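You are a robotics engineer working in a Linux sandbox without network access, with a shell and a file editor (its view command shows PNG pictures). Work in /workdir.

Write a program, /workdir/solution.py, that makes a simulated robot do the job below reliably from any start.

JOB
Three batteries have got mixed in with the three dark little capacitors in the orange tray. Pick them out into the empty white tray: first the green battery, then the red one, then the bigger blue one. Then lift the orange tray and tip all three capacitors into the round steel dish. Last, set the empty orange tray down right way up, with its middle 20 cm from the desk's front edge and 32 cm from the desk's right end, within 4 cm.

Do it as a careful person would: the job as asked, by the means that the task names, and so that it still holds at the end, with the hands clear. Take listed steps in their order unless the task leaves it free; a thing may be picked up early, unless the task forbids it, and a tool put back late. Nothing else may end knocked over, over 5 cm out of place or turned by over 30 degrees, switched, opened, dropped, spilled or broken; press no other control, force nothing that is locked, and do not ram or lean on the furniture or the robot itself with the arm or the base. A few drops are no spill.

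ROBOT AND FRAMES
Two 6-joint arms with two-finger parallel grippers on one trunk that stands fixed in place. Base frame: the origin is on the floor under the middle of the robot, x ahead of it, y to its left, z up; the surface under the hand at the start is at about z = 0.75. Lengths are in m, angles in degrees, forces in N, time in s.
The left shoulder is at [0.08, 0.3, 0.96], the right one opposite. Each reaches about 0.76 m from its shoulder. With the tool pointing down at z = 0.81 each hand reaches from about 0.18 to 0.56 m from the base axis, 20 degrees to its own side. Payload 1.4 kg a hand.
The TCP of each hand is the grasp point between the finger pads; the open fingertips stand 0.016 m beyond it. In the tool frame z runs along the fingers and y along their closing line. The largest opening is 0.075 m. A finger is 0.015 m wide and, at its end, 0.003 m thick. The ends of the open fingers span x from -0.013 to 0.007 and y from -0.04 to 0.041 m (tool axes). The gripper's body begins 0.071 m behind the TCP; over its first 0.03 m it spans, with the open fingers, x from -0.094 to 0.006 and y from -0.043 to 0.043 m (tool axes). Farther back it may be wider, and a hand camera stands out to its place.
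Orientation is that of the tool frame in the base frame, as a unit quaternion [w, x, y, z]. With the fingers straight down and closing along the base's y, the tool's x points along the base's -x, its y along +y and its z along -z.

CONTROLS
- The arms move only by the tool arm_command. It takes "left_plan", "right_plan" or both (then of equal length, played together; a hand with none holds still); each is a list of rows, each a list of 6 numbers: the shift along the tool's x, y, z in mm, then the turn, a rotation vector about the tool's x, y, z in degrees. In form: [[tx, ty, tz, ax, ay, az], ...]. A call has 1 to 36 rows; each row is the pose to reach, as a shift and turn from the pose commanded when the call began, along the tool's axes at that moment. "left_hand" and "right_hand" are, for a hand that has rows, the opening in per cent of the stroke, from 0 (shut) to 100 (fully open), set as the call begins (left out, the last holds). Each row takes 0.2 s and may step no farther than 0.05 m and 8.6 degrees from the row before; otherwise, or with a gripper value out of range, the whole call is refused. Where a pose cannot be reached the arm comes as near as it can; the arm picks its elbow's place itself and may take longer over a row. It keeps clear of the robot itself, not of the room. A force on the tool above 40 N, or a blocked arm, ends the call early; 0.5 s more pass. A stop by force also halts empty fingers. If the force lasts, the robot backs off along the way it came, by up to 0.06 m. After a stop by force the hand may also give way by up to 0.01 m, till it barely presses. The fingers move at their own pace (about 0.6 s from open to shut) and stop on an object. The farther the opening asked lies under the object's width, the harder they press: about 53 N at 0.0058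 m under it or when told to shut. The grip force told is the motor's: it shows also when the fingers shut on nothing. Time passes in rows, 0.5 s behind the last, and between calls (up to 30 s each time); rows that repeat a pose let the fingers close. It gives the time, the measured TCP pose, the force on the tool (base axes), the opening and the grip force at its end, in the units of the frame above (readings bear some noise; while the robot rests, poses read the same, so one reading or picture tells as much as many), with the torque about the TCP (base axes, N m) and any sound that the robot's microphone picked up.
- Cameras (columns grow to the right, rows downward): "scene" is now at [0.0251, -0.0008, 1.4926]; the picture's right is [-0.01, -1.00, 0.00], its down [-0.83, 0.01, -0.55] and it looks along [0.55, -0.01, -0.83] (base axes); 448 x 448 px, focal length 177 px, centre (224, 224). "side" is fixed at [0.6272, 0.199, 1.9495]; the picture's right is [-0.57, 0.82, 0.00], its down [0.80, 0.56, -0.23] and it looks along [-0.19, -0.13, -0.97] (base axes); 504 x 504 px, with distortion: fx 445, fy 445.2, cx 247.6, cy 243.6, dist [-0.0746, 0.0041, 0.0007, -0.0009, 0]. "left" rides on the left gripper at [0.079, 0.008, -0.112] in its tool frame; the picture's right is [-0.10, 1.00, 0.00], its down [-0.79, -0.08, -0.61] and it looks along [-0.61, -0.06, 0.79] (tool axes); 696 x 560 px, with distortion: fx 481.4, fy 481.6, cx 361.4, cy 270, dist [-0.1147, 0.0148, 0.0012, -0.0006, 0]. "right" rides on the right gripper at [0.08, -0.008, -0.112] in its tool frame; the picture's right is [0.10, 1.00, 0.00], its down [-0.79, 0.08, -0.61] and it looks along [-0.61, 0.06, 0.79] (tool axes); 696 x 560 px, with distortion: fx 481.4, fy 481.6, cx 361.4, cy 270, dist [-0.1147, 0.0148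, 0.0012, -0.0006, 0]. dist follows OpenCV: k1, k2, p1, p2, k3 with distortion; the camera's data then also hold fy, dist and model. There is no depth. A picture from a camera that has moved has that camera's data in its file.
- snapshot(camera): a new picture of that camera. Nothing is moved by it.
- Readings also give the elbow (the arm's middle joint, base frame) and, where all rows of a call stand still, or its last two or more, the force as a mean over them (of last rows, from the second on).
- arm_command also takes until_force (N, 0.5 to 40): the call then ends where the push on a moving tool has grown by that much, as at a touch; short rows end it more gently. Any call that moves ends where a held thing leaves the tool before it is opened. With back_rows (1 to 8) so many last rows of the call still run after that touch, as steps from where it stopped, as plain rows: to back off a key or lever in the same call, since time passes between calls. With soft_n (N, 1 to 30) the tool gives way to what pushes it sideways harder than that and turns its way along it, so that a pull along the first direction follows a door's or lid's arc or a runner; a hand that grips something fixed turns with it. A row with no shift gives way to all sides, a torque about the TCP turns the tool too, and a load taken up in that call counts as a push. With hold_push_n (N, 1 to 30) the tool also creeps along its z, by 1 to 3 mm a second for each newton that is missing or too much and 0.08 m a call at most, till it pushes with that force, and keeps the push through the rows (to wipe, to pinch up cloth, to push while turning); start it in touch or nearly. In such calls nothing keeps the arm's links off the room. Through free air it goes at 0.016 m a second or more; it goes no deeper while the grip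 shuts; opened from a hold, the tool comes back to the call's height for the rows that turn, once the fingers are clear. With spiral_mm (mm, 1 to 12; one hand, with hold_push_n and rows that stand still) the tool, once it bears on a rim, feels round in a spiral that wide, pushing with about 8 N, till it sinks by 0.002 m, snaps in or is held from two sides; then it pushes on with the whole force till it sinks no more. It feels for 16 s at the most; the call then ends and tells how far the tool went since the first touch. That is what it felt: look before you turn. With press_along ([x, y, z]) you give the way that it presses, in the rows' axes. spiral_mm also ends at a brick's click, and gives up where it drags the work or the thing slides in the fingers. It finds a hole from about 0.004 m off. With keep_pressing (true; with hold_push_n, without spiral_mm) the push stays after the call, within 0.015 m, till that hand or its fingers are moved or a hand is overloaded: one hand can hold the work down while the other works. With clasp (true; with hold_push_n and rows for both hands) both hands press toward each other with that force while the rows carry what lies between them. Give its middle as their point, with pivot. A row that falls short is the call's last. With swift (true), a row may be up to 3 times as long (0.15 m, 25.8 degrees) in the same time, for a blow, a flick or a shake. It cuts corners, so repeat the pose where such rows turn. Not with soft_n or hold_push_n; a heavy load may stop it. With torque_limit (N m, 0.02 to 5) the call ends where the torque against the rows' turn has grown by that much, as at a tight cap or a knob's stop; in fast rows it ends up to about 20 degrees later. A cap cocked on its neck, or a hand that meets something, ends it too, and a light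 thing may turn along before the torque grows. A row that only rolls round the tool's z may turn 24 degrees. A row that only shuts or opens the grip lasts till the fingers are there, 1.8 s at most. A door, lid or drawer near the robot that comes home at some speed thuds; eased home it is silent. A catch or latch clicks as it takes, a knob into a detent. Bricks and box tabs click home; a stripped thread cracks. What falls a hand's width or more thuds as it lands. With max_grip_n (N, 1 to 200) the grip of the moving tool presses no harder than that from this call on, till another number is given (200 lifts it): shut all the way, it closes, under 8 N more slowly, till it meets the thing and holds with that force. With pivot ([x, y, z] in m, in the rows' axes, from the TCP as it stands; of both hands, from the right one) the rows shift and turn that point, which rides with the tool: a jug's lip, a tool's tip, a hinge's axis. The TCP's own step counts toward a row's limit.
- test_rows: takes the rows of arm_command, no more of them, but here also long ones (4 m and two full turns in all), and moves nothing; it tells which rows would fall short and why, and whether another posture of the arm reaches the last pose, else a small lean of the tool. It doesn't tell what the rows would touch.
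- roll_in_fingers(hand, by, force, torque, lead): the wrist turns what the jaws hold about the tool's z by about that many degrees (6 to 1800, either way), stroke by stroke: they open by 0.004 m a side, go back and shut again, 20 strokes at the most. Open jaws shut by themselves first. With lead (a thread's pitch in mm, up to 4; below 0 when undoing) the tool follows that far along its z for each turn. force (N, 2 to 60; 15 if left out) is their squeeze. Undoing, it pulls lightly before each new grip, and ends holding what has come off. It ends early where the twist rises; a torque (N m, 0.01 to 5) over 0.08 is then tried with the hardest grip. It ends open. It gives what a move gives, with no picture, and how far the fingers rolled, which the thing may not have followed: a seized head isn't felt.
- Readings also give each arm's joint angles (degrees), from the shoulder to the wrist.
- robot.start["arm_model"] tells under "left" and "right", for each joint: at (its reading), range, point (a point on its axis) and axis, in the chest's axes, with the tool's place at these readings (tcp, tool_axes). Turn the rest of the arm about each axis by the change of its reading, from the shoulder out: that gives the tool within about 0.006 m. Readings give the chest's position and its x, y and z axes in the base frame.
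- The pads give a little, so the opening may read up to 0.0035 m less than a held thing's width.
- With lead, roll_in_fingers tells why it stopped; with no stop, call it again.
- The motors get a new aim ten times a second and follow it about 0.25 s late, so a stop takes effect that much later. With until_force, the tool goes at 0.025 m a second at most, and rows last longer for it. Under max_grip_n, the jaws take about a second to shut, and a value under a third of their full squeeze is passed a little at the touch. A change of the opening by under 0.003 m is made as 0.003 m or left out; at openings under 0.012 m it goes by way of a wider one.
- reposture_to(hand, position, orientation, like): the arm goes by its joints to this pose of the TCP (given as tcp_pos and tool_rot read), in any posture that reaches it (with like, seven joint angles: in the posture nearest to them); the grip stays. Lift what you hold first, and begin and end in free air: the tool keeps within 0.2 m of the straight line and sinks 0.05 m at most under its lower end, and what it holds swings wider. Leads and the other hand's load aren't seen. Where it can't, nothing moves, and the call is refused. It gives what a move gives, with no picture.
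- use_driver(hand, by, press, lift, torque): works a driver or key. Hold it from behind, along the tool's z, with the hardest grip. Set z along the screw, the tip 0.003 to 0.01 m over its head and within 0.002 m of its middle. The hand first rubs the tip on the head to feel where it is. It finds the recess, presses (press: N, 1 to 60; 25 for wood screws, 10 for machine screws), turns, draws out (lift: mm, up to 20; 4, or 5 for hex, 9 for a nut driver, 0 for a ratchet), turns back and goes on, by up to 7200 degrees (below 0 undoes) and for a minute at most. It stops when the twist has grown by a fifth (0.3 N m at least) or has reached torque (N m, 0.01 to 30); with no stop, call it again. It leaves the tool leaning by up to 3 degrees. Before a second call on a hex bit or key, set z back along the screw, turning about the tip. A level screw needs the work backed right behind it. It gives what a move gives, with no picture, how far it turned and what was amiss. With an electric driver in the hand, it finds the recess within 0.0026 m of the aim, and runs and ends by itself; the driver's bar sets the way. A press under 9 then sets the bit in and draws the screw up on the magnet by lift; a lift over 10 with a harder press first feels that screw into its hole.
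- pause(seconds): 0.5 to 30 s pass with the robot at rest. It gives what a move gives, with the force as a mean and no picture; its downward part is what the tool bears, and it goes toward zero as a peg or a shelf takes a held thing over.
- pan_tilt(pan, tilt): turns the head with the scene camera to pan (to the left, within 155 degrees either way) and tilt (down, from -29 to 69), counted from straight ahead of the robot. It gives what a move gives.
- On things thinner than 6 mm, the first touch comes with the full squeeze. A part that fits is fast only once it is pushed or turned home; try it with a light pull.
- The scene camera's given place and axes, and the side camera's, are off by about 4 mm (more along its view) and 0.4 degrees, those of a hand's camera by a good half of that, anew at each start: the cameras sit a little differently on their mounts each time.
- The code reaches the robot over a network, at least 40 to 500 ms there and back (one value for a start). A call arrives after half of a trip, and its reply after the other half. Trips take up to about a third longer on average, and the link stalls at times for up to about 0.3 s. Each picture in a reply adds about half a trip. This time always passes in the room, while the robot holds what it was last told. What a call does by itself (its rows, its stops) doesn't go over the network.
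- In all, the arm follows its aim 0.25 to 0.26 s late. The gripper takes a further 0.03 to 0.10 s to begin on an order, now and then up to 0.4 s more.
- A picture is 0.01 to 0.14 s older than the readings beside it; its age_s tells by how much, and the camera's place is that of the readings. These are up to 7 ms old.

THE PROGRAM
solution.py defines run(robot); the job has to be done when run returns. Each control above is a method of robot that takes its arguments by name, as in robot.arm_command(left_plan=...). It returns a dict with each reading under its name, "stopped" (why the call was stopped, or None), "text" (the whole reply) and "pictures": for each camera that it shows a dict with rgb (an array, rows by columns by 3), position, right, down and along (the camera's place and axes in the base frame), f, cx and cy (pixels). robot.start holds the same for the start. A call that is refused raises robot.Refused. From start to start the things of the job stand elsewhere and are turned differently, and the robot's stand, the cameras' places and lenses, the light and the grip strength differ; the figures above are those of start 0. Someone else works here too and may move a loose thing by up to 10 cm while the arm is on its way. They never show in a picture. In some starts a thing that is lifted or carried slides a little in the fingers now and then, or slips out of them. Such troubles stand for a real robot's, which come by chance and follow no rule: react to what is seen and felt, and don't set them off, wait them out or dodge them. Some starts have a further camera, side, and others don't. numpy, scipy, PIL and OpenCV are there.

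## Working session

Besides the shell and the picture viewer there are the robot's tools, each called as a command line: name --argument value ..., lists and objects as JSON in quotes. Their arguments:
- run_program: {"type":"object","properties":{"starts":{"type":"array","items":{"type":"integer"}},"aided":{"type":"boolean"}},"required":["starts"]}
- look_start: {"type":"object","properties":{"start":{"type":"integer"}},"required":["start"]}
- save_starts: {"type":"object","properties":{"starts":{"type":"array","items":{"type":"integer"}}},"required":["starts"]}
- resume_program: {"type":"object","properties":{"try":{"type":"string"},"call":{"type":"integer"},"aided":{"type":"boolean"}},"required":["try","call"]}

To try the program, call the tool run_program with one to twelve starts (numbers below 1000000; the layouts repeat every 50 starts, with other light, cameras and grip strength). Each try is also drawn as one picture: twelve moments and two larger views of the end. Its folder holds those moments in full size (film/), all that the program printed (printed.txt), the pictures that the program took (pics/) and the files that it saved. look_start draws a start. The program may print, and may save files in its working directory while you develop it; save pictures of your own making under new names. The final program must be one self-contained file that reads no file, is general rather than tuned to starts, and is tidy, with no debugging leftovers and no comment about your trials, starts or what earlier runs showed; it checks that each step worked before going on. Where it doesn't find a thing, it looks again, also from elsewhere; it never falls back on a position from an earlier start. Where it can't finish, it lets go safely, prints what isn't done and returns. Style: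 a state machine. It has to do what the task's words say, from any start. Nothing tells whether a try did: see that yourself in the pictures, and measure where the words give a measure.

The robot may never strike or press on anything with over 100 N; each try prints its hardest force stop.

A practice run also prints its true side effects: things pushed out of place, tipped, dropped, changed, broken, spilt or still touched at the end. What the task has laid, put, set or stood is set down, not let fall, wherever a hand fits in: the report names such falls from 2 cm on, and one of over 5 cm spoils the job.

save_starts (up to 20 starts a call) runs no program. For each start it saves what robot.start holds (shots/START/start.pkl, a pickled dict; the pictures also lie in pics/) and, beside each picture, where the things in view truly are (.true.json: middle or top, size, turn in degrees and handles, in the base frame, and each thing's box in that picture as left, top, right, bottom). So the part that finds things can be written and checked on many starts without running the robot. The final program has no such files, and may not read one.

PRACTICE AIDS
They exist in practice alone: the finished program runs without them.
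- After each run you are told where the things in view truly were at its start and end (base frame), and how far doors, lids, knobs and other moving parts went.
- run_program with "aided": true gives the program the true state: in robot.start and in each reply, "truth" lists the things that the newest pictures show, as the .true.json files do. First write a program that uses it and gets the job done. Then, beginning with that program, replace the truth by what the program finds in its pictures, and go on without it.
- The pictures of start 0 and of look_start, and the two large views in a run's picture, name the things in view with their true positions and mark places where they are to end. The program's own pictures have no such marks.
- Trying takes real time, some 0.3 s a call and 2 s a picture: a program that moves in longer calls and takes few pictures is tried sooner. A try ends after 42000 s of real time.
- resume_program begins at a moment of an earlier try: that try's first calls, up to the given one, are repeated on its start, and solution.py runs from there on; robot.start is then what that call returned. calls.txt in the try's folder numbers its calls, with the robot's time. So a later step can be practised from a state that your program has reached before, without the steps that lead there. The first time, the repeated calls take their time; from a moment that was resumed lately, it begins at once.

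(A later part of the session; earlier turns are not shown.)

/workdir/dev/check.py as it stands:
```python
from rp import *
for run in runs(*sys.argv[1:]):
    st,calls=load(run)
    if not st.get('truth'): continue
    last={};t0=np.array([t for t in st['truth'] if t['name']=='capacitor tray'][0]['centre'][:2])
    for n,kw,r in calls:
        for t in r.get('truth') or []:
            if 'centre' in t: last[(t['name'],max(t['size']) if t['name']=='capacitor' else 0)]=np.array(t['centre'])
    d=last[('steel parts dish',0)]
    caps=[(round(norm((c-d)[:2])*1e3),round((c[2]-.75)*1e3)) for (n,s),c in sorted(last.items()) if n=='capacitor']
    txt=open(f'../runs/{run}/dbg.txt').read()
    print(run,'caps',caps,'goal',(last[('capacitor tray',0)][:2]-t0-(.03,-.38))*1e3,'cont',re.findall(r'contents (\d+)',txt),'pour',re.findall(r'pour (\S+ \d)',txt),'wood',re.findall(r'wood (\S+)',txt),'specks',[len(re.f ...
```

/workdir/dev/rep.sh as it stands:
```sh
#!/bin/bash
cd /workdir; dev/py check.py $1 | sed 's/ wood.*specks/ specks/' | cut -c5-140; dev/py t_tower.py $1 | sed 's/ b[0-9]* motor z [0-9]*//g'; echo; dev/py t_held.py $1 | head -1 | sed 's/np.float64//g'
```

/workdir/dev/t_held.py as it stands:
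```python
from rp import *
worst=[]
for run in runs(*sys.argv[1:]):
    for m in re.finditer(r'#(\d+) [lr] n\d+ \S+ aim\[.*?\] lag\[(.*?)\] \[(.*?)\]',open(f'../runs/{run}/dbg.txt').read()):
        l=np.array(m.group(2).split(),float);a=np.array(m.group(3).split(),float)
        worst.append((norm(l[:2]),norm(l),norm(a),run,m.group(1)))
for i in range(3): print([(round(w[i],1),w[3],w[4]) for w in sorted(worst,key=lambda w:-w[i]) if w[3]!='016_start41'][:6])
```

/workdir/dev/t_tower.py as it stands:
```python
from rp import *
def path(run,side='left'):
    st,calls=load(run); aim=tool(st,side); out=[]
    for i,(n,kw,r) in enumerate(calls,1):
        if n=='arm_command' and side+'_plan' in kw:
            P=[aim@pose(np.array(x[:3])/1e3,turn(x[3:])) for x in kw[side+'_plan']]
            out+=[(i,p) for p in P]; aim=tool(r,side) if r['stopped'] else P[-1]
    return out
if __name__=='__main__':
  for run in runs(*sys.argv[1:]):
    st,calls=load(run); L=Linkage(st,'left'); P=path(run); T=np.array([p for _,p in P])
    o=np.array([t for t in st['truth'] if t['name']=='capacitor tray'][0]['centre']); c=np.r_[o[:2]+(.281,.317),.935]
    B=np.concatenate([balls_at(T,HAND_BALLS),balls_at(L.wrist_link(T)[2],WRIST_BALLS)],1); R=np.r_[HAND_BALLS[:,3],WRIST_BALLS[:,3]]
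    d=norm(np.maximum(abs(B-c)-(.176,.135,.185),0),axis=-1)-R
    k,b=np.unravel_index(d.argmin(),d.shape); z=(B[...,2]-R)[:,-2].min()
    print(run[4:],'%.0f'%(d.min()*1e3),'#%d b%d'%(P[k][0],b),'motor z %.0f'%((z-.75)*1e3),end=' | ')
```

run_program --starts '[45,95,88,60,61,62,63,64,65,66,67,68]' --aided true

```text
start 45: the program ran to its end; ended at 254 s after 136 calls; force stops 0; side effects: none; picture: runs/021_start45/film.png
truly, at the start (base frame, m): small battery middle [0.505, 0.19, 0.759], turned 0.0 degrees; battery tray middle [0.547, 0.383, 0.758], turned 1.0 degrees; small battery middle [0.505, 0.15, 0.759], turned 0.0 degrees; aa battery middle [0.505, 0.11, 0.761], turned 0.0 degrees; capacitor tray middle [0.52, 0.15, 0.76], turned -90.0 degrees; steel parts dish middle [0.5, -0.065, 0.771], turned -1.0 degrees; capacitor middle [0.555, 0.199, 0.759], turned -90.0 degrees; capacitor middle [0.555, 0.114, 0.76], turned -90.0 degrees; bare desk strip top [0.48, 0.02, 0.75], turned -90.0 degrees; power resistor middle [0.686, -0.358, 0.758], turned -84.0 degrees; glass fuse middle [0.692, -0.252, 0.757], turned -98.0 degrees; power resistor middle [0.73, -0.36, 0.758], turned -89.0 degrees; blown fuse middle [0.732, -0.254, 0.757], turned -88.0 degrees; parts tray middle [0.735, -0.32, 0.758], turned -92.0 degrees; precision screwdriver middle [0.723, -0.471, 0.756], turned -6.0 degrees; precision screwdriver middle [0.733, -0.504, 0.756], turned 3.0 degrees
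truly, at the end (base frame, m): small battery middle [0.547, 0.415, 0.759], turned 1.0 degrees; battery tray middle [0.55, 0.384, 0.758], turned 1.0 degrees; small battery middle [0.548, 0.384, 0.759], turned 2.0 degrees; aa battery middle [0.543, 0.345, 0.761], turned 2.0 degrees; capacitor tray middle [0.568, -0.242, 0.76], turned -137.0 degrees; steel parts dish middle [0.5, -0.065, 0.771], turned -1.0 degrees; capacitor middle [0.512, -0.059, 0.769], turned 39.0 degrees; capacitor middle [0.485, -0.087, 0.768], turned 116.0 degrees; capacitor middle [0.486, -0.045, 0.77], turned -36.0 degrees; bare desk strip top [0.48, 0.02, 0.75], turned -90.0 degrees
truly, parts that move: computer power button slides from 0 (shut) to 2 (open) mm: -0 at the start, -0 to -0 on the way, -0 at the end
off goal [19.5 -5.9]
The job is done.

start 95: the program ran to its end; ended at 217 s after 137 calls; force stops 0; side effects: none; picture: runs/021_start95/film.png
truly, at the start (base frame, m): small battery middle [0.505, 0.19, 0.759], turned 0.0 degrees; battery tray middle [0.547, 0.383, 0.758], turned 1.0 degrees; small battery middle [0.505, 0.15, 0.759], turned 0.0 degrees; aa battery middle [0.505, 0.11, 0.761], turned 0.0 degrees; capacitor tray middle [0.52, 0.15, 0.76], turned -90.0 degrees; steel parts dish middle [0.5, -0.065, 0.771], turned -1.0 degrees; capacitor middle [0.555, 0.199, 0.759], turned -90.0 degrees; capacitor middle [0.558, 0.159, 0.758], turned -90.0 degrees; capacitor middle [0.555, 0.114, 0.76], turned -90.0 degrees; bare desk strip top [0.48, 0.02, 0.75], turned -90.0 degrees; power resistor middle [0.686, -0.358, 0.758], turned -84.0 degrees; glass fuse middle [0.692, -0.252, 0.757], turned -98.0 degrees; power resistor middle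 [0.73, -0.36, 0.758], turned -89.0 degrees; blown fuse middle [0.732, -0.254, 0.757], turned -88.0 degrees; parts tray middle [0.735, -0.32, 0.758], turned -92.0 degrees; precision screwdriver middle [0.723, -0.471, 0.756], turned -6.0 degrees
truly, at the end (base frame, m): small battery middle [0.55, 0.415, 0.759], turned 1.0 degrees; battery tray middle [0.551, 0.383, 0.758], turned 1.0 degrees; small battery middle [0.553, 0.383, 0.759], turned 1.0 degrees; aa battery middle [0.543, 0.346, 0.761], turned 1.0 degrees; capacitor tray middle [0.562, -0.231, 0.76], turned -137.0 degrees; steel parts dish middle [0.5, -0.065, 0.771], turned -1.0 degrees; capacitor middle [0.514, -0.093, 0.769], turned -158.0 degrees; capacitor middle [0.453, -0.071, 0.768], turned -15.0 degrees; capacitor middle [0.451, -0.049, 0.77], turned 53.0 degrees; bare desk strip top [0.48, 0.02, 0.75], turned -90.0 degrees
off goal [ 7.9 -1.2]
The job is done.

start 88: the program ran to its end; ended at 249 s after 135 calls; force stops 0; side effects: none; picture: runs/021_start88/film.png
truly, at the start (base frame, m): small battery middle [0.555, 0.24, 0.759], turned 0.0 degrees; battery tray middle [0.585, 0.408, 0.758], turned 6.0 degrees; small battery middle [0.555, 0.2, 0.759], turned 0.0 degrees; aa battery middle [0.555, 0.16, 0.761], turned 0.0 degrees; capacitor tray middle [0.57, 0.2, 0.76], turned -90.0 degrees; steel parts dish middle [0.484, 0.011, 0.771], turned -85.0 degrees; capacitor middle [0.605, 0.249, 0.759], turned -90.0 degrees; capacitor middle [0.608, 0.209, 0.758], turned -90.0 degrees; capacitor middle [0.605, 0.164, 0.76], turned -90.0 degrees; bare desk strip top [0.53, 0.07, 0.75], turned -90.0 degrees; power resistor middle [0.736, -0.308, 0.758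], turned -84.0 degrees; glass fuse middle [0.742, -0.202, 0.757], turned -98.0 degrees; precision screwdriver middle [0.773, -0.421, 0.756], turned -6.0 degrees; power resistor middle [0.78, -0.31, 0.758], turned -89.0 degrees; parts tray middle [0.785, -0.27, 0.758], turned -92.0 degrees; precision screwdriver middle [0.783, -0.454, 0.756], turned 3.0 degrees
truly, at the end (base frame, m): small battery middle [0.581, 0.444, 0.759], turned 1.0 degrees; battery tray middle [0.587, 0.408, 0.758], turned 6.0 degrees; small battery middle [0.587, 0.41, 0.759], turned 1.0 degrees; aa battery middle [0.576, 0.383, 0.761], turned 3.0 degrees; capacitor tray middle [0.608, -0.188, 0.76], turned -93.0 degrees; steel parts dish middle [0.484, 0.011, 0.771], turned -85.0 degrees; capacitor middle [0.482, -0.009, 0.769], turned 77.0 degrees; capacitor middle [0.49, 0.026, 0.768], turned -77.0 degrees; capacitor middle [0.508, 0.016, 0.77], turned 120.0 degrees; bare desk strip top [0.53, 0.07, 0.75], turned -90.0 degrees
off goal [ 8.1 -3.5]
The job is done.

start 60: the program ran to its end; ended at 204 s after 129 calls; force stops 0; side effects: none; picture: runs/021_start60/film.png
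truly, at the start (base frame, m): small battery middle [0.505, 0.19, 0.759], turned 0.0 degrees; battery tray middle [0.512, 0.426, 0.758], turned -148.0 degrees; small battery middle [0.505, 0.15, 0.759], turned 0.0 degrees; aa battery middle [0.505, 0.11, 0.761], turned 0.0 degrees; capacitor tray middle [0.52, 0.15, 0.76], turned -90.0 degrees; steel parts dish middle [0.459, -0.035, 0.771], turned 10.0 degrees; capacitor middle [0.555, 0.199, 0.759], turned -90.0 degrees; capacitor middle [0.558, 0.159, 0.758], turned -90.0 degrees; capacitor middle [0.555, 0.114, 0.76], turned -90.0 degrees; bare desk strip top [0.48, 0.02, 0.75], turned -90.0 degrees; power resistor middle [0.686, -0.358, 0.758], turned -84.0 degrees; glass fuse middle [0.692, -0.252, 0.757], turned -98.0 degrees; power resistor middle [0.73, -0.36, 0.758], turned -89.0 degrees; blown fuse middle [0.732, -0.254, 0.757], turned -88.0 degrees; parts tray middle [0.735, -0.32, 0.758], turned -92.0 degrees; precision screwdriver middle [0.723, -0.471, 0.756], turned -6.0 degrees
truly, at the end (base frame, m): small battery middle [0.505, 0.461, 0.759], turned 1.0 degrees; battery tray middle [0.512, 0.426, 0.758], turned -148.0 degrees; small battery middle [0.503, 0.427, 0.759], turned 0.0 degrees; aa battery middle [0.499, 0.4, 0.761], turned 1.0 degrees; capacitor tray middle [0.572, -0.249, 0.76], turned -120.0 degrees; steel parts dish middle [0.467, -0.13, 0.771], turned 11.0 degrees; capacitor middle [0.47, -0.123, 0.769], turned 72.0 degrees; capacitor middle [0.452, -0.103, 0.768], turned 85.0 degrees; capacitor middle [0.465, -0.089, 0.77], turned -95.0 degrees; bare desk strip top [0.48, 0.02, 0.75], turned -90.0 degrees
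off goal [ 21.6 -11.3]
The job is done.

start 61: the program ran to its end; ended at 201 s after 133 calls; force stops 0; side effects: none; picture: runs/021_start61/film.png
truly, at the start (base frame, m): small battery middle [0.505, 0.19, 0.759], turned 0.0 degrees; battery tray middle [0.503, 0.352, 0.758], turned 112.0 degrees; small battery middle [0.505, 0.15, 0.759], turned 0.0 degrees; aa battery middle [0.505, 0.11, 0.761], turned 0.0 degrees; capacitor tray middle [0.52, 0.15, 0.76], turned -90.0 degrees; steel parts dish middle [0.444, -0.041, 0.771], turned -87.0 degrees; capacitor middle [0.555, 0.199, 0.759], turned -90.0 degrees; capacitor middle [0.555, 0.114, 0.76], turned -90.0 degrees; bare desk strip top [0.48, 0.02, 0.75], turned -90.0 degrees; power resistor middle [0.686, -0.358, 0.758], turned -84.0 degrees; glass fuse middle [0.692, -0.252, 0.757], turned -98.0 degrees; power resistor middle [0.73, -0.36, 0.758], turned -89.0 degrees; blown fuse middle [0.732, -0.254, 0.757], turned -88.0 degrees; parts tray middle [0.735, -0.32, 0.758], turned -92.0 degrees; precision screwdriver middle [0.723, -0.471, 0.756], turned -6.0 degrees; case screw middle [0.702, 0.108, 0.756], turned 50.0 degrees
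truly, at the end (base frame, m): small battery middle [0.501, 0.384, 0.759], turned 3.0 degrees; battery tray middle [0.503, 0.352, 0.758], turned 112.0 degrees; small battery middle [0.499, 0.352, 0.759], turned 4.0 degrees; aa battery middle [0.499, 0.319, 0.761], turned 4.0 degrees; capacitor tray middle [0.549, -0.22, 0.76], turned -90.0 degrees; steel parts dish middle [0.444, -0.041, 0.771], turned -87.0 degrees; capacitor middle [0.471, -0.031, 0.769], turned -129.0 degrees; capacitor middle [0.397, -0.042, 0.779], turned -60.0 degrees; capacitor middle [0.415, -0.035, 0.77], turned 54.0 degrees; bare desk strip top [0.48, 0.02, 0.75], turned -90.0 degrees
truly, parts that move: computer power button slides from 0 (shut) to 2 (open) mm: -0 at the start, -0 to -0 on the way, -0 at the end
off goal [-5.3  7.2]
The job is done.

start 62: the program ran to its end; ended at 227 s after 131 calls; force stops 0; side effects: none; picture: runs/021_start62/film.png
truly, at the start (base frame, m): small battery middle [0.455, 0.24, 0.759], turned 0.0 degrees; battery tray middle [0.452, 0.475, 0.758], turned 83.0 degrees; small battery middle [0.455, 0.2, 0.759], turned 0.0 degrees; aa battery middle [0.455, 0.16, 0.761], turned 0.0 degrees; capacitor tray middle [0.47, 0.2, 0.76], turned -90.0 degrees; steel parts dish middle [0.418, 0.018, 0.771], turned -171.0 degrees; capacitor middle [0.505, 0.249, 0.759], turned -90.0 degrees; capacitor middle [0.505, 0.164, 0.76], turned -90.0 degrees; bare desk strip top [0.43, 0.07, 0.75], turned -90.0 degrees; power resistor middle [0.636, -0.308, 0.758], turned -84.0 degrees; glass fuse middle [0.642, -0.202, 0.757], turned -98.0 degrees; precision screwdriver middle [0.673, -0.421, 0.756], turned -6.0 degrees; power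 resistor middle [0.68, -0.31, 0.758], turned -89.0 degrees; parts tray middle [0.685, -0.27, 0.758], turned -92.0 degrees; blown fuse middle [0.682, -0.204, 0.757], turned -88.0 degrees; precision screwdriver middle [0.683, -0.454, 0.756], turned 3.0 degrees
truly, at the end (base frame, m): small battery middle [0.446, 0.509, 0.759], turned 2.0 degrees; battery tray middle [0.452, 0.475, 0.758], turned 83.0 degrees; small battery middle [0.445, 0.475, 0.759], turned 1.0 degrees; aa battery middle [0.438, 0.442, 0.761], turned 1.0 degrees; capacitor tray middle [0.507, -0.181, 0.76], turned -91.0 degrees; steel parts dish middle [0.418, 0.018, 0.771], turned -171.0 degrees; capacitor middle [0.453, 0.051, 0.769], turned -173.0 degrees; capacitor middle [0.418, 0.002, 0.768], turned -178.0 degrees; capacitor middle [0.42, 0.054, 0.77], turned 26.0 degrees; bare desk strip top [0.43, 0.07, 0.75], turned -90.0 degrees; plastic jug middle [0.534, 0.737, 0.818], turned -10.0 degrees
truly, parts that move: computer power button slides from 0 (shut) to 2 (open) mm: -0 at the start, -0 to -0 on the way, -0 at the end
off goal [ 5.4 -0.2]
The job is done.

start 63: the program ran to its end; ended at 205 s after 135 calls; force stops 0; side effects: none; picture: runs/021_start63/film.png
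truly, at the start (base frame, m): small battery middle [0.505, 0.24, 0.759], turned 0.0 degrees; battery tray middle [0.525, 0.427, 0.758], turned -174.0 degrees; small battery middle [0.505, 0.2, 0.759], turned 0.0 degrees; aa battery middle [0.505, 0.16, 0.761], turned 0.0 degrees; capacitor tray middle [0.52, 0.2, 0.76], turned -90.0 degrees; steel parts dish middle [0.522, 0.0, 0.771], turned -88.0 degrees; capacitor middle [0.555, 0.249, 0.759], turned -90.0 degrees; capacitor middle [0.558, 0.209, 0.758], turned -90.0 degrees; capacitor middle [0.555, 0.164, 0.76], turned -90.0 degrees; bare desk strip top [0.48, 0.07, 0.75], turned -90.0 degrees; power resistor middle [0.686, -0.308, 0.758], turned -84.0 degrees; glass fuse middle [0.692, -0.202, 0.757], turned -98.0 degrees; precision screwdriver middle [0.723, -0.421, 0.756], turned -6.0 degrees; power resistor middle [0.73, -0.31, 0.758], turned -89.0 degrees; parts tray middle [0.735, -0.27, 0.758], turned -92.0 degrees; blown fuse middle [0.732, -0.204, 0.757], turned -88.0 degrees
truly, at the end (base frame, m): small battery middle [0.528, 0.46, 0.759], turned 1.0 degrees; battery tray middle [0.526, 0.427, 0.758], turned -174.0 degrees; small battery middle [0.525, 0.425, 0.759], turned 1.0 degrees; aa battery middle [0.523, 0.393, 0.761], turned 1.0 degrees; capacitor tray middle [0.566, -0.184, 0.76], turned -78.0 degrees; steel parts dish middle [0.522, 0.0, 0.771], turned -88.0 degrees; capacitor middle [0.52, -0.027, 0.769], turned 20.0 degrees; capacitor middle [0.479, -0.015, 0.768], turned 153.0 degrees; capacitor middle [0.515, 0.036, 0.77], turned -14.0 degrees; bare desk strip top [0.48, 0.07, 0.75], turned -90.0 degrees
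truly, parts that move: computer power button slides from 0 (shut) to 2 (open) mm: -0 at the start, -0 to -0 on the way, -0 at the end
off goal [15.1 -0.2]
The job is done.

start 64: the program ran to its end; ended at 374 s after 193 calls; force stops 0; side effects: none; picture: runs/021_start64/film.png
truly, at the start (base frame, m): small battery middle [0.505, 0.19, 0.759], turned 0.0 degrees; battery tray middle [0.511, 0.413, 0.758], turned -57.0 degrees; small battery middle [0.505, 0.15, 0.759], turned 0.0 degrees; aa battery middle [0.505, 0.11, 0.761], turned 0.0 degrees; capacitor tray middle [0.52, 0.15, 0.76], turned -90.0 degrees; steel parts dish middle [0.438, -0.043, 0.771], turned 96.0 degrees; capacitor middle [0.555, 0.199, 0.759], turned -90.0 degrees; capacitor middle [0.555, 0.114, 0.76], turned -90.0 degrees; bare desk strip top [0.48, 0.02, 0.75], turned -90.0 degrees; power resistor middle [0.686, -0.358, 0.758], turned -84.0 degrees; glass fuse middle [0.692, -0.252, 0.757], turned -98.0 degrees; power resistor middle [0.73, -0.36, 0.758], turned -89.0 degrees; blown fuse middle [0.732, -0.254, 0.757], turned -88.0 degrees; parts tray middle [0.735, -0.32, 0.758], turned -92.0 degrees; precision screwdriver middle [0.723, -0.471, 0.756], turned -6.0 degrees; case screw middle [0.702, 0.108, 0.756], turned 50.0 degrees
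truly, at the end (base frame, m): small battery middle [0.517, 0.446, 0.759], turned 2.0 degrees; battery tray middle [0.511, 0.413, 0.758], turned -57.0 degrees; small battery middle [0.51, 0.414, 0.759], turned 2.0 degrees; aa battery middle [0.498, 0.379, 0.761], turned 2.0 degrees; capacitor tray middle [0.563, -0.239, 0.76], turned -90.0 degrees; steel parts dish middle [0.438, -0.043, 0.771], turned 96.0 degrees; capacitor middle [0.406, -0.042, 0.769], turned 79.0 degrees; capacitor middle [0.444, 0.009, 0.768], turned 159.0 degrees; capacitor middle [0.455, -0.027, 0.77], turned -99.0 degrees; bare desk strip top [0.48, 0.02, 0.75], turned -90.0 degrees
truly, parts that move: computer power button slides from 0 (shut) to 2 (open) mm: -0 at the start, -0 to -0 on the way, -0 at the end
off goal [14.  -2.9]
The job is done.

start 65: the program ran to its end; ended at 209 s after 133 calls; force stops 0; side effects: none; picture: runs/021_start65/film.png
truly, at the start (base frame, m): small battery middle [0.455, 0.19, 0.759], turned 0.0 degrees; battery tray middle [0.457, 0.392, 0.758], turned 155.0 degrees; small battery middle [0.455, 0.15, 0.759], turned 0.0 degrees; aa battery middle [0.455, 0.11, 0.761], turned 0.0 degrees; capacitor tray middle [0.47, 0.15, 0.76], turned -90.0 degrees; steel parts dish middle [0.47, -0.037, 0.771], turned -165.0 degrees; capacitor middle [0.505, 0.199, 0.759], turned -90.0 degrees; capacitor middle [0.508, 0.159, 0.758], turned -90.0 degrees; capacitor middle [0.505, 0.114, 0.76], turned -90.0 degrees; bare desk strip top [0.43, 0.02, 0.75], turned -90.0 degrees; power resistor middle [0.636, -0.358, 0.758], turned -84.0 degrees; glass fuse middle [0.642, -0.252, 0.757], turned -98.0 degrees; blown fuse middle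 [0.682, -0.254, 0.757], turned -88.0 degrees; power resistor middle [0.68, -0.36, 0.758], turned -89.0 degrees; parts tray middle [0.685, -0.32, 0.758], turned -92.0 degrees; precision screwdriver middle [0.673, -0.471, 0.756], turned -6.0 degrees
truly, at the end (base frame, m): small battery middle [0.45, 0.423, 0.759], turned 0.0 degrees; battery tray middle [0.457, 0.392, 0.758], turned 155.0 degrees; small battery middle [0.451, 0.389, 0.759], turned 0.0 degrees; aa battery middle [0.447, 0.358, 0.761], turned 0.0 degrees; capacitor tray middle [0.511, -0.23, 0.76], turned -95.0 degrees; steel parts dish middle [0.47, -0.037, 0.771], turned -165.0 degrees; capacitor middle [0.46, 0.0, 0.769], turned -65.0 degrees; capacitor middle [0.477, -0.058, 0.768], turned -37.0 degrees; capacitor middle [0.486, -0.046, 0.77], turned 159.0 degrees; bare desk strip top [0.43, 0.02, 0.75], turned -90.0 degrees; plastic jug middle [0.534, 0.687, 0.818], turned -10.0 degrees; computer power button middle [0.605, 0.547, 1.121], slid to -0.0 (shut 0.0, open 0.002)
truly, parts that move: computer power button slides from 0 (shut) to 2 (open) mm: -0 at the start, -0 to -0 on the way, -0 at the end
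off goal [12.5  2.2]
The job is done.

start 66: the program ran to its end; ended at 245 s after 132 calls; force stops 0; side effects: none; picture: runs/021_start66/film.png
truly, at the start (base frame, m): small battery middle [0.505, 0.19, 0.759], turned 0.0 degrees; battery tray middle [0.503, 0.348, 0.758], turned 121.0 degrees; small battery middle [0.505, 0.15, 0.759], turned 0.0 degrees; aa battery middle [0.505, 0.11, 0.761], turned 0.0 degrees; capacitor tray middle [0.52, 0.15, 0.76], turned -90.0 degrees; steel parts dish middle [0.466, -0.028, 0.771], turned -83.0 degrees; capacitor middle [0.555, 0.199, 0.759], turned -90.0 degrees; capacitor middle [0.555, 0.114, 0.76], turned -90.0 degrees; bare desk strip top [0.48, 0.02, 0.75], turned -90.0 degrees; power resistor middle [0.686, -0.358, 0.758], turned -84.0 degrees; glass fuse middle [0.692, -0.252, 0.757], turned -98.0 degrees; power resistor middle [0.73, -0.36, 0.758], turned -89.0 degrees; blown fuse middle [0.732, -0.254, 0.757], turned -88.0 degrees; parts tray middle [0.735, -0.32, 0.758], turned -92.0 degrees; precision screwdriver middle [0.723, -0.471, 0.756], turned -6.0 degrees; case screw middle [0.702, 0.108, 0.756], turned 50.0 degrees
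truly, at the end (base frame, m): small battery middle [0.5, 0.372, 0.759], turned 0.0 degrees; battery tray middle [0.503, 0.348, 0.758], turned 121.0 degrees; small battery middle [0.499, 0.337, 0.759], turned 1.0 degrees; aa battery middle [0.498, 0.302, 0.761], turned 1.0 degrees; capacitor tray middle [0.548, -0.223, 0.76], turned -88.0 degrees; steel parts dish middle [0.466, -0.028, 0.771], turned -83.0 degrees; capacitor middle [0.518, -0.034, 0.769], turned 88.0 degrees; capacitor middle [0.494, -0.016, 0.768], turned -112.0 degrees; capacitor middle [0.428, -0.017, 0.77], turned 6.0 degrees; bare desk strip top [0.48, 0.02, 0.75], turned -90.0 degrees
off goal [-7.3  4.9]
The job is done.

start 67: the program ran to its end; ended at 233 s after 126 calls; force stops 0; side effects: none; picture: runs/021_start67/film.png
truly, at the start (base frame, m): small battery middle [0.455, 0.19, 0.759], turned 0.0 degrees; battery tray middle [0.47, 0.343, 0.758], turned 174.0 degrees; small battery middle [0.455, 0.15, 0.759], turned 0.0 degrees; aa battery middle [0.455, 0.11, 0.761], turned 0.0 degrees; capacitor tray middle [0.47, 0.15, 0.76], turned -90.0 degrees; steel parts dish middle [0.42, -0.041, 0.771], turned 22.0 degrees; capacitor middle [0.505, 0.199, 0.759], turned -90.0 degrees; capacitor middle [0.508, 0.159, 0.758], turned -90.0 degrees; capacitor middle [0.505, 0.114, 0.76], turned -90.0 degrees; bare desk strip top [0.43, 0.02, 0.75], turned -90.0 degrees; power resistor middle [0.636, -0.358, 0.758], turned -84.0 degrees; glass fuse middle [0.642, -0.252, 0.757], turned -98.0 degrees; power resistor middle [0.68, -0.36, 0.758], turned -89.0 degrees; blown fuse middle [0.682, -0.254, 0.757], turned -88.0 degrees; parts tray middle [0.685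, -0.32, 0.758], turned -92.0 degrees; precision screwdriver middle [0.673, -0.471, 0.756], turned -6.0 degrees
truly, at the end (base frame, m): small battery middle [0.467, 0.374, 0.759], turned -1.0 degrees; battery tray middle [0.47, 0.343, 0.758], turned 174.0 degrees; small battery middle [0.462, 0.343, 0.759], turned 0.0 degrees; aa battery middle [0.462, 0.314, 0.761], turned 1.0 degrees; capacitor tray middle [0.499, -0.219, 0.76], turned -91.0 degrees; steel parts dish middle [0.42, -0.041, 0.771], turned 22.0 degrees; capacitor middle [0.415, -0.054, 0.769], turned 1.0 degrees; capacitor middle [0.404, -0.045, 0.769], turned 107.0 degrees; capacitor middle [0.442, -0.025, 0.77], turned -111.0 degrees; bare desk strip top [0.43, 0.02, 0.75], turned -90.0 degrees; plastic jug middle [0.534, 0.687, 0.818], turned -10.0 degrees
off goal [-2.6 11.3]
The job is done.

start 68: the program ran to its end; ended at 251 s after 145 calls; force stops 0; side effects: none; picture: runs/021_start68/film.png
truly, at the start (base frame, m): small battery middle [0.555, 0.19, 0.759], turned 0.0 degrees; battery tray middle [0.552, 0.404, 0.758], turned 61.0 degrees; small battery middle [0.555, 0.15, 0.759], turned 0.0 degrees; aa battery middle [0.555, 0.11, 0.761], turned 0.0 degrees; capacitor tray middle [0.57, 0.15, 0.76], turned -90.0 degrees; steel parts dish middle [0.558, -0.024, 0.771], turned -177.0 degrees; capacitor middle [0.605, 0.199, 0.759], turned -90.0 degrees; capacitor middle [0.605, 0.114, 0.76], turned -90.0 degrees; bare desk strip top [0.53, 0.02, 0.75], turned -90.0 degrees; power resistor middle [0.736, -0.358, 0.758], turned -84.0 degrees; glass fuse middle [0.742, -0.252, 0.757], turned -98.0 degrees; power resistor middle [0.78, -0.36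, 0.758], turned -89.0 degrees; blown fuse middle [0.782, -0.254, 0.757], turned -88.0 degrees; parts tray middle [0.785, -0.32, 0.758], turned -92.0 degrees; precision screwdriver middle [0.773, -0.471, 0.756], turned -6.0 degrees; case screw middle [0.752, 0.108, 0.756], turned 50.0 degrees
truly, at the end (base frame, m): small battery middle [0.542, 0.433, 0.759], turned -2.0 degrees; battery tray middle [0.552, 0.404, 0.758], turned 61.0 degrees; small battery middle [0.543, 0.395, 0.759], turned -2.0 degrees; aa battery middle [0.556, 0.36, 0.761], turned -17.0 degrees; capacitor tray middle [0.611, -0.238, 0.76], turned -89.0 degrees; steel parts dish middle [0.556, -0.027, 0.771], turned -173.0 degrees; capacitor middle [0.521, -0.01, 0.769], turned -20.0 degrees; capacitor middle [0.508, -0.021, 0.768], turned -40.0 degrees; capacitor middle [0.545, 0.02, 0.77], turned 22.0 degrees; bare desk strip top [0.53, 0.02, 0.75], turned -90.0 degrees
truly, parts that move: computer power button slides from 0 (shut) to 2 (open) mm: -0 at the start, -0 to -0 on the way, -0 at the end
Trouble: the right arm was stopped in row 5 (right hand): the held thing left the tool; the commanded pose is now the measured one
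off goal [ 9.9 -3.3]
The job is done.
```

```bash
cd /workdir && dev/rep.sh 021; grep -h "^[A-Z]\|spot\|grip\|contents\|pour " runs/021_start64/dbg.txt | tail -n +10 | cut -c1-90; echo; grep -B6 -A14 TROUBLE runs/021_start68/dbg.txt | cut -c1-170
```

```text
start45 caps [(27, 18), (13, 19), (24, 20)] goal [ 18. -12.] cont ['0', '0'] pour ['0.8 7'] specks [0, 0, 0] hand 0.14
start60 caps [(31, 18), (8, 19), (41, 20)] goal [ 22. -19.] cont ['0', '0'] pour ['0.8 7'] specks [0, 0, 0] hand 0.24
start61 caps [(47, 29), (29, 19), (30, 20)] goal [-1. 10.] cont ['0', '0'] pour ['0.8 6'] specks [0, 0, 0] hand 0.2
start62 caps [(16, 18), (48, 19), (36, 20)] goal [ 7. -1.] cont ['0', '0'] pour ['0.8 6'] specks [0, 0, 0] hand 0.21
start63 caps [(46, 18), (27, 19), (37, 20)] goal [16. -4.] cont ['0', '0'] pour ['0.8 7'] specks [0, 0, 0] hand 0.18
start64 caps [(52, 18), (32, 19), (23, 20)] goal [13. -9.] cont ['0', '0', '0'] pour ['0.8 6', '0.8 6'] specks [0, 1, 0, 0, 0] hand 0.26
start65 caps [(22, 18), (38, 19), (18, 20)] goal [11.  0.] cont ['0', '0'] pour ['0.8 6'] specks [0, 0, 0] hand 0.22
start66 caps [(30, 18), (52, 19), (40, 20)] goal [-2.  7.] cont ['0', '0'] pour ['0.8 6'] specks [0, 0, 0] hand 0.19
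start67 caps [(16, 19), (14, 19), (27, 20)] goal [-1. 11.] cont ['0', '0'] pour ['0.8 6'] specks [0, 0, 0] hand 0.17
start68 caps [(48, 18), (39, 19), (48, 20)] goal [11. -8.] cont ['0', '0'] pour ['0.8 7'] specks [0, 0, 0, 0] hand 0.22
start88 caps [(16, 18), (20, 19), (25, 20)] goal [ 8. -8.] cont ['0', '0'] pour ['0.8 6'] specks [0, 0, 0] hand 0.08
start95 caps [(47, 18), (31, 19), (52, 20)] goal [12. -1.] cont ['0', '0'] pour ['0.8 7'] specks [0, 0, 0] hand 0.15
start45 38 #19 | start60 43 #18 | start61 57 #20 | start62 48 #99 | start63 53 #66 | start64 33 #19 | start65 43 #17 | start66 55 #19 | start67 46 #22 | start68 26 #65 | start88 50 #66 | start95 44 #68 | 
[((366.9), '021_start68', '119'), ((8.7), '021_start45', '22'), ((8.1), '021_start88', '122'), ((8.0), '021_start45', '128'), ((7.9), '021_start64', '181'), ((7.8), '021_start45', '23')]
PLACE blue battery
TAKE TRAY
   grip left 0.8 (array([-53.5,  19.3,  22.9]), array([-0. , -5. , -8.7]))
   grip left 0.8 (array([-53.5,  19.3,  22.9]), array([-0. , -5. , -8.7]))
POUR
   pour 0.8 6
SET DOWN
   spot False [488.3 134.1] -15
CHECK TRAY
   contents 0
SEARCH
SURVEY
PICK spilt capacitor
PLACE spilt capacitor
SEARCH
SURVEY
TAKE TRAY
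   grip left 0.8 (array([-53.5,  19.3,  22.9]), array([-0. , -5. , -8.7]))
   grip left 0.8 (array([-53.5,  19.3,  22.9]), array([-0. , -5. , -8.7]))
POUR
   pour 0.8 6
SET DOWN
   spot False [488.3 134.1] -15
CHECK TRAY
   contents 0
SEARCH
SURVEY
TAKE TRAY
   grip right 1.0 (array([-31. , -78.5,  21.1]), array([ 3.4,  0. , -9.4]))
   grip right 1.0 (array([ -8.5, -78.5,  20.5]), array([ 5.7,  0. , -8.2]))
SET DOWN
   spot True [ 556.4 -246.2] 0
CHECK TRAY
   contents 0
SURVEY

  #117 r n5 t201.5 aim[463.1  96.4 832.7] lag[ -5.6  -5.1 -17. ] [-1.8  1.4  0.2] w2.2 F[ 0.3 -0.2 -2.6] m19 
  #118 snap right
   held 1.0 [-1.   0.9  0.7] [-0.3 -0.6  0. ]
SET DOWN
   spot True [ 612.4 -238.4] 0
  #119 r n26 t204.4 aim[ 578.1 -317.9  805.6] lag[-98.7 353.4  54.9] [-1.1  1.4 -2.2] w0.0 F[-0.4  0.2 -0.2] m62 stopped in row 5 (right hand): the held thing left the to
TROUBLE Trouble('the right arm was stopped in row 5 (right hand): the held thing left the tool; the commanded pose is now the measured one') 
RECOVER
  #120 r n4 t206.2 aim[479.4  35.5 860.5] lag[-0.2  0.3  0.1] [0.1 0.  0.1] w12.1 F[-0.9 -1.5 -1.4] m34 
  #121 r n5 t208.0 aim[479.4  35.5 910.5] lag[-0.7 -0.9 -9.2] [-0.7  0.8  0. ] w12.1 F[-0.4  1.  -1.5] m25 
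SURVEY
  #122 r n16 t212.2 aim[ 220. -460.  940.] lag[ 0.5 -1.2 -3.3] [-0.  -0.1  0.2] w12.1 F[-1.8  2.7 -2. ] m22 
  #123 snap scene
room [ 612.4 -238.4] [array([552.2, 401.4]), array([564.2, -16.4]), array([507.4, 119.7])] specks []
TAKE TRAY
   grip right 0.85 (array([-33.5, -78.5,  20.5]), array([ 5.7,  0. , -8.2]))
  #124 r n21 t218.0 aim[426.9  87.8 850. ] lag[-0.1 -0.7  5.2] [ 0.8  0.1 -0.2] w75.0 F[0.1 0.9 1.1] m41 
  #125 snap right
   sight orange tray [502.9 123.7] yaw 6.1 s0.99 d1.1 e[-0.2  1.4 -0.4] TRUE [499. 123. 760.] -84.0 0
   grip right 1.0 (array([-31. , -78.5,  21.1]), array([ 3.4,  0. , -9.4]))
  #126 r n4 t220.2 aim[480.5  42.4 805.7] lag[0.9 0.3 5.6] [ 0.3 -0.8  0.2] w26.4 F[-8.8 -6.4 -0.7] m18 
```

```bash
cd /workdir; ls; cat build.sh; wc -l src/*; ls runs | tail -30
```

```text
build.sh
dev
pics
runs
shots
solution.py
src
src_v1
start0
#!/bin/bash
# ./build.sh clean | debug [extra files]
cd /workdir
mode=$1; shift
if [ "$mode" = clean ]; then cat src/p*.py | grep -v '#D$' > solution.py
else cat src/p*.py dev/debug.py "$@" > solution.py; fi
python3 -c "import ast;ast.parse(open('solution.py').read())" && wc -l solution.py
  165 src/p1_geometry.py
  278 src/p2_vision.py
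  242 src/p3_things.py
  156 src/p4_kin.py
  185 src/p5_plan.py
  148 src/p6_arm.py
  408 src/p7_job.py
 1582 total
016_start37
016_start38
016_start39
016_start40
016_start41
016_start42
016_start43
016_start44
020_start33
020_start35
020_start36
020_start38
020_start41
020_start43
020_start45
020_start47
020_start48
020_start49
021_start45
021_start60
021_start61
021_start62
021_start63
021_start64
021_start65
021_start66
021_start67
021_start68
021_start88
021_start95
```

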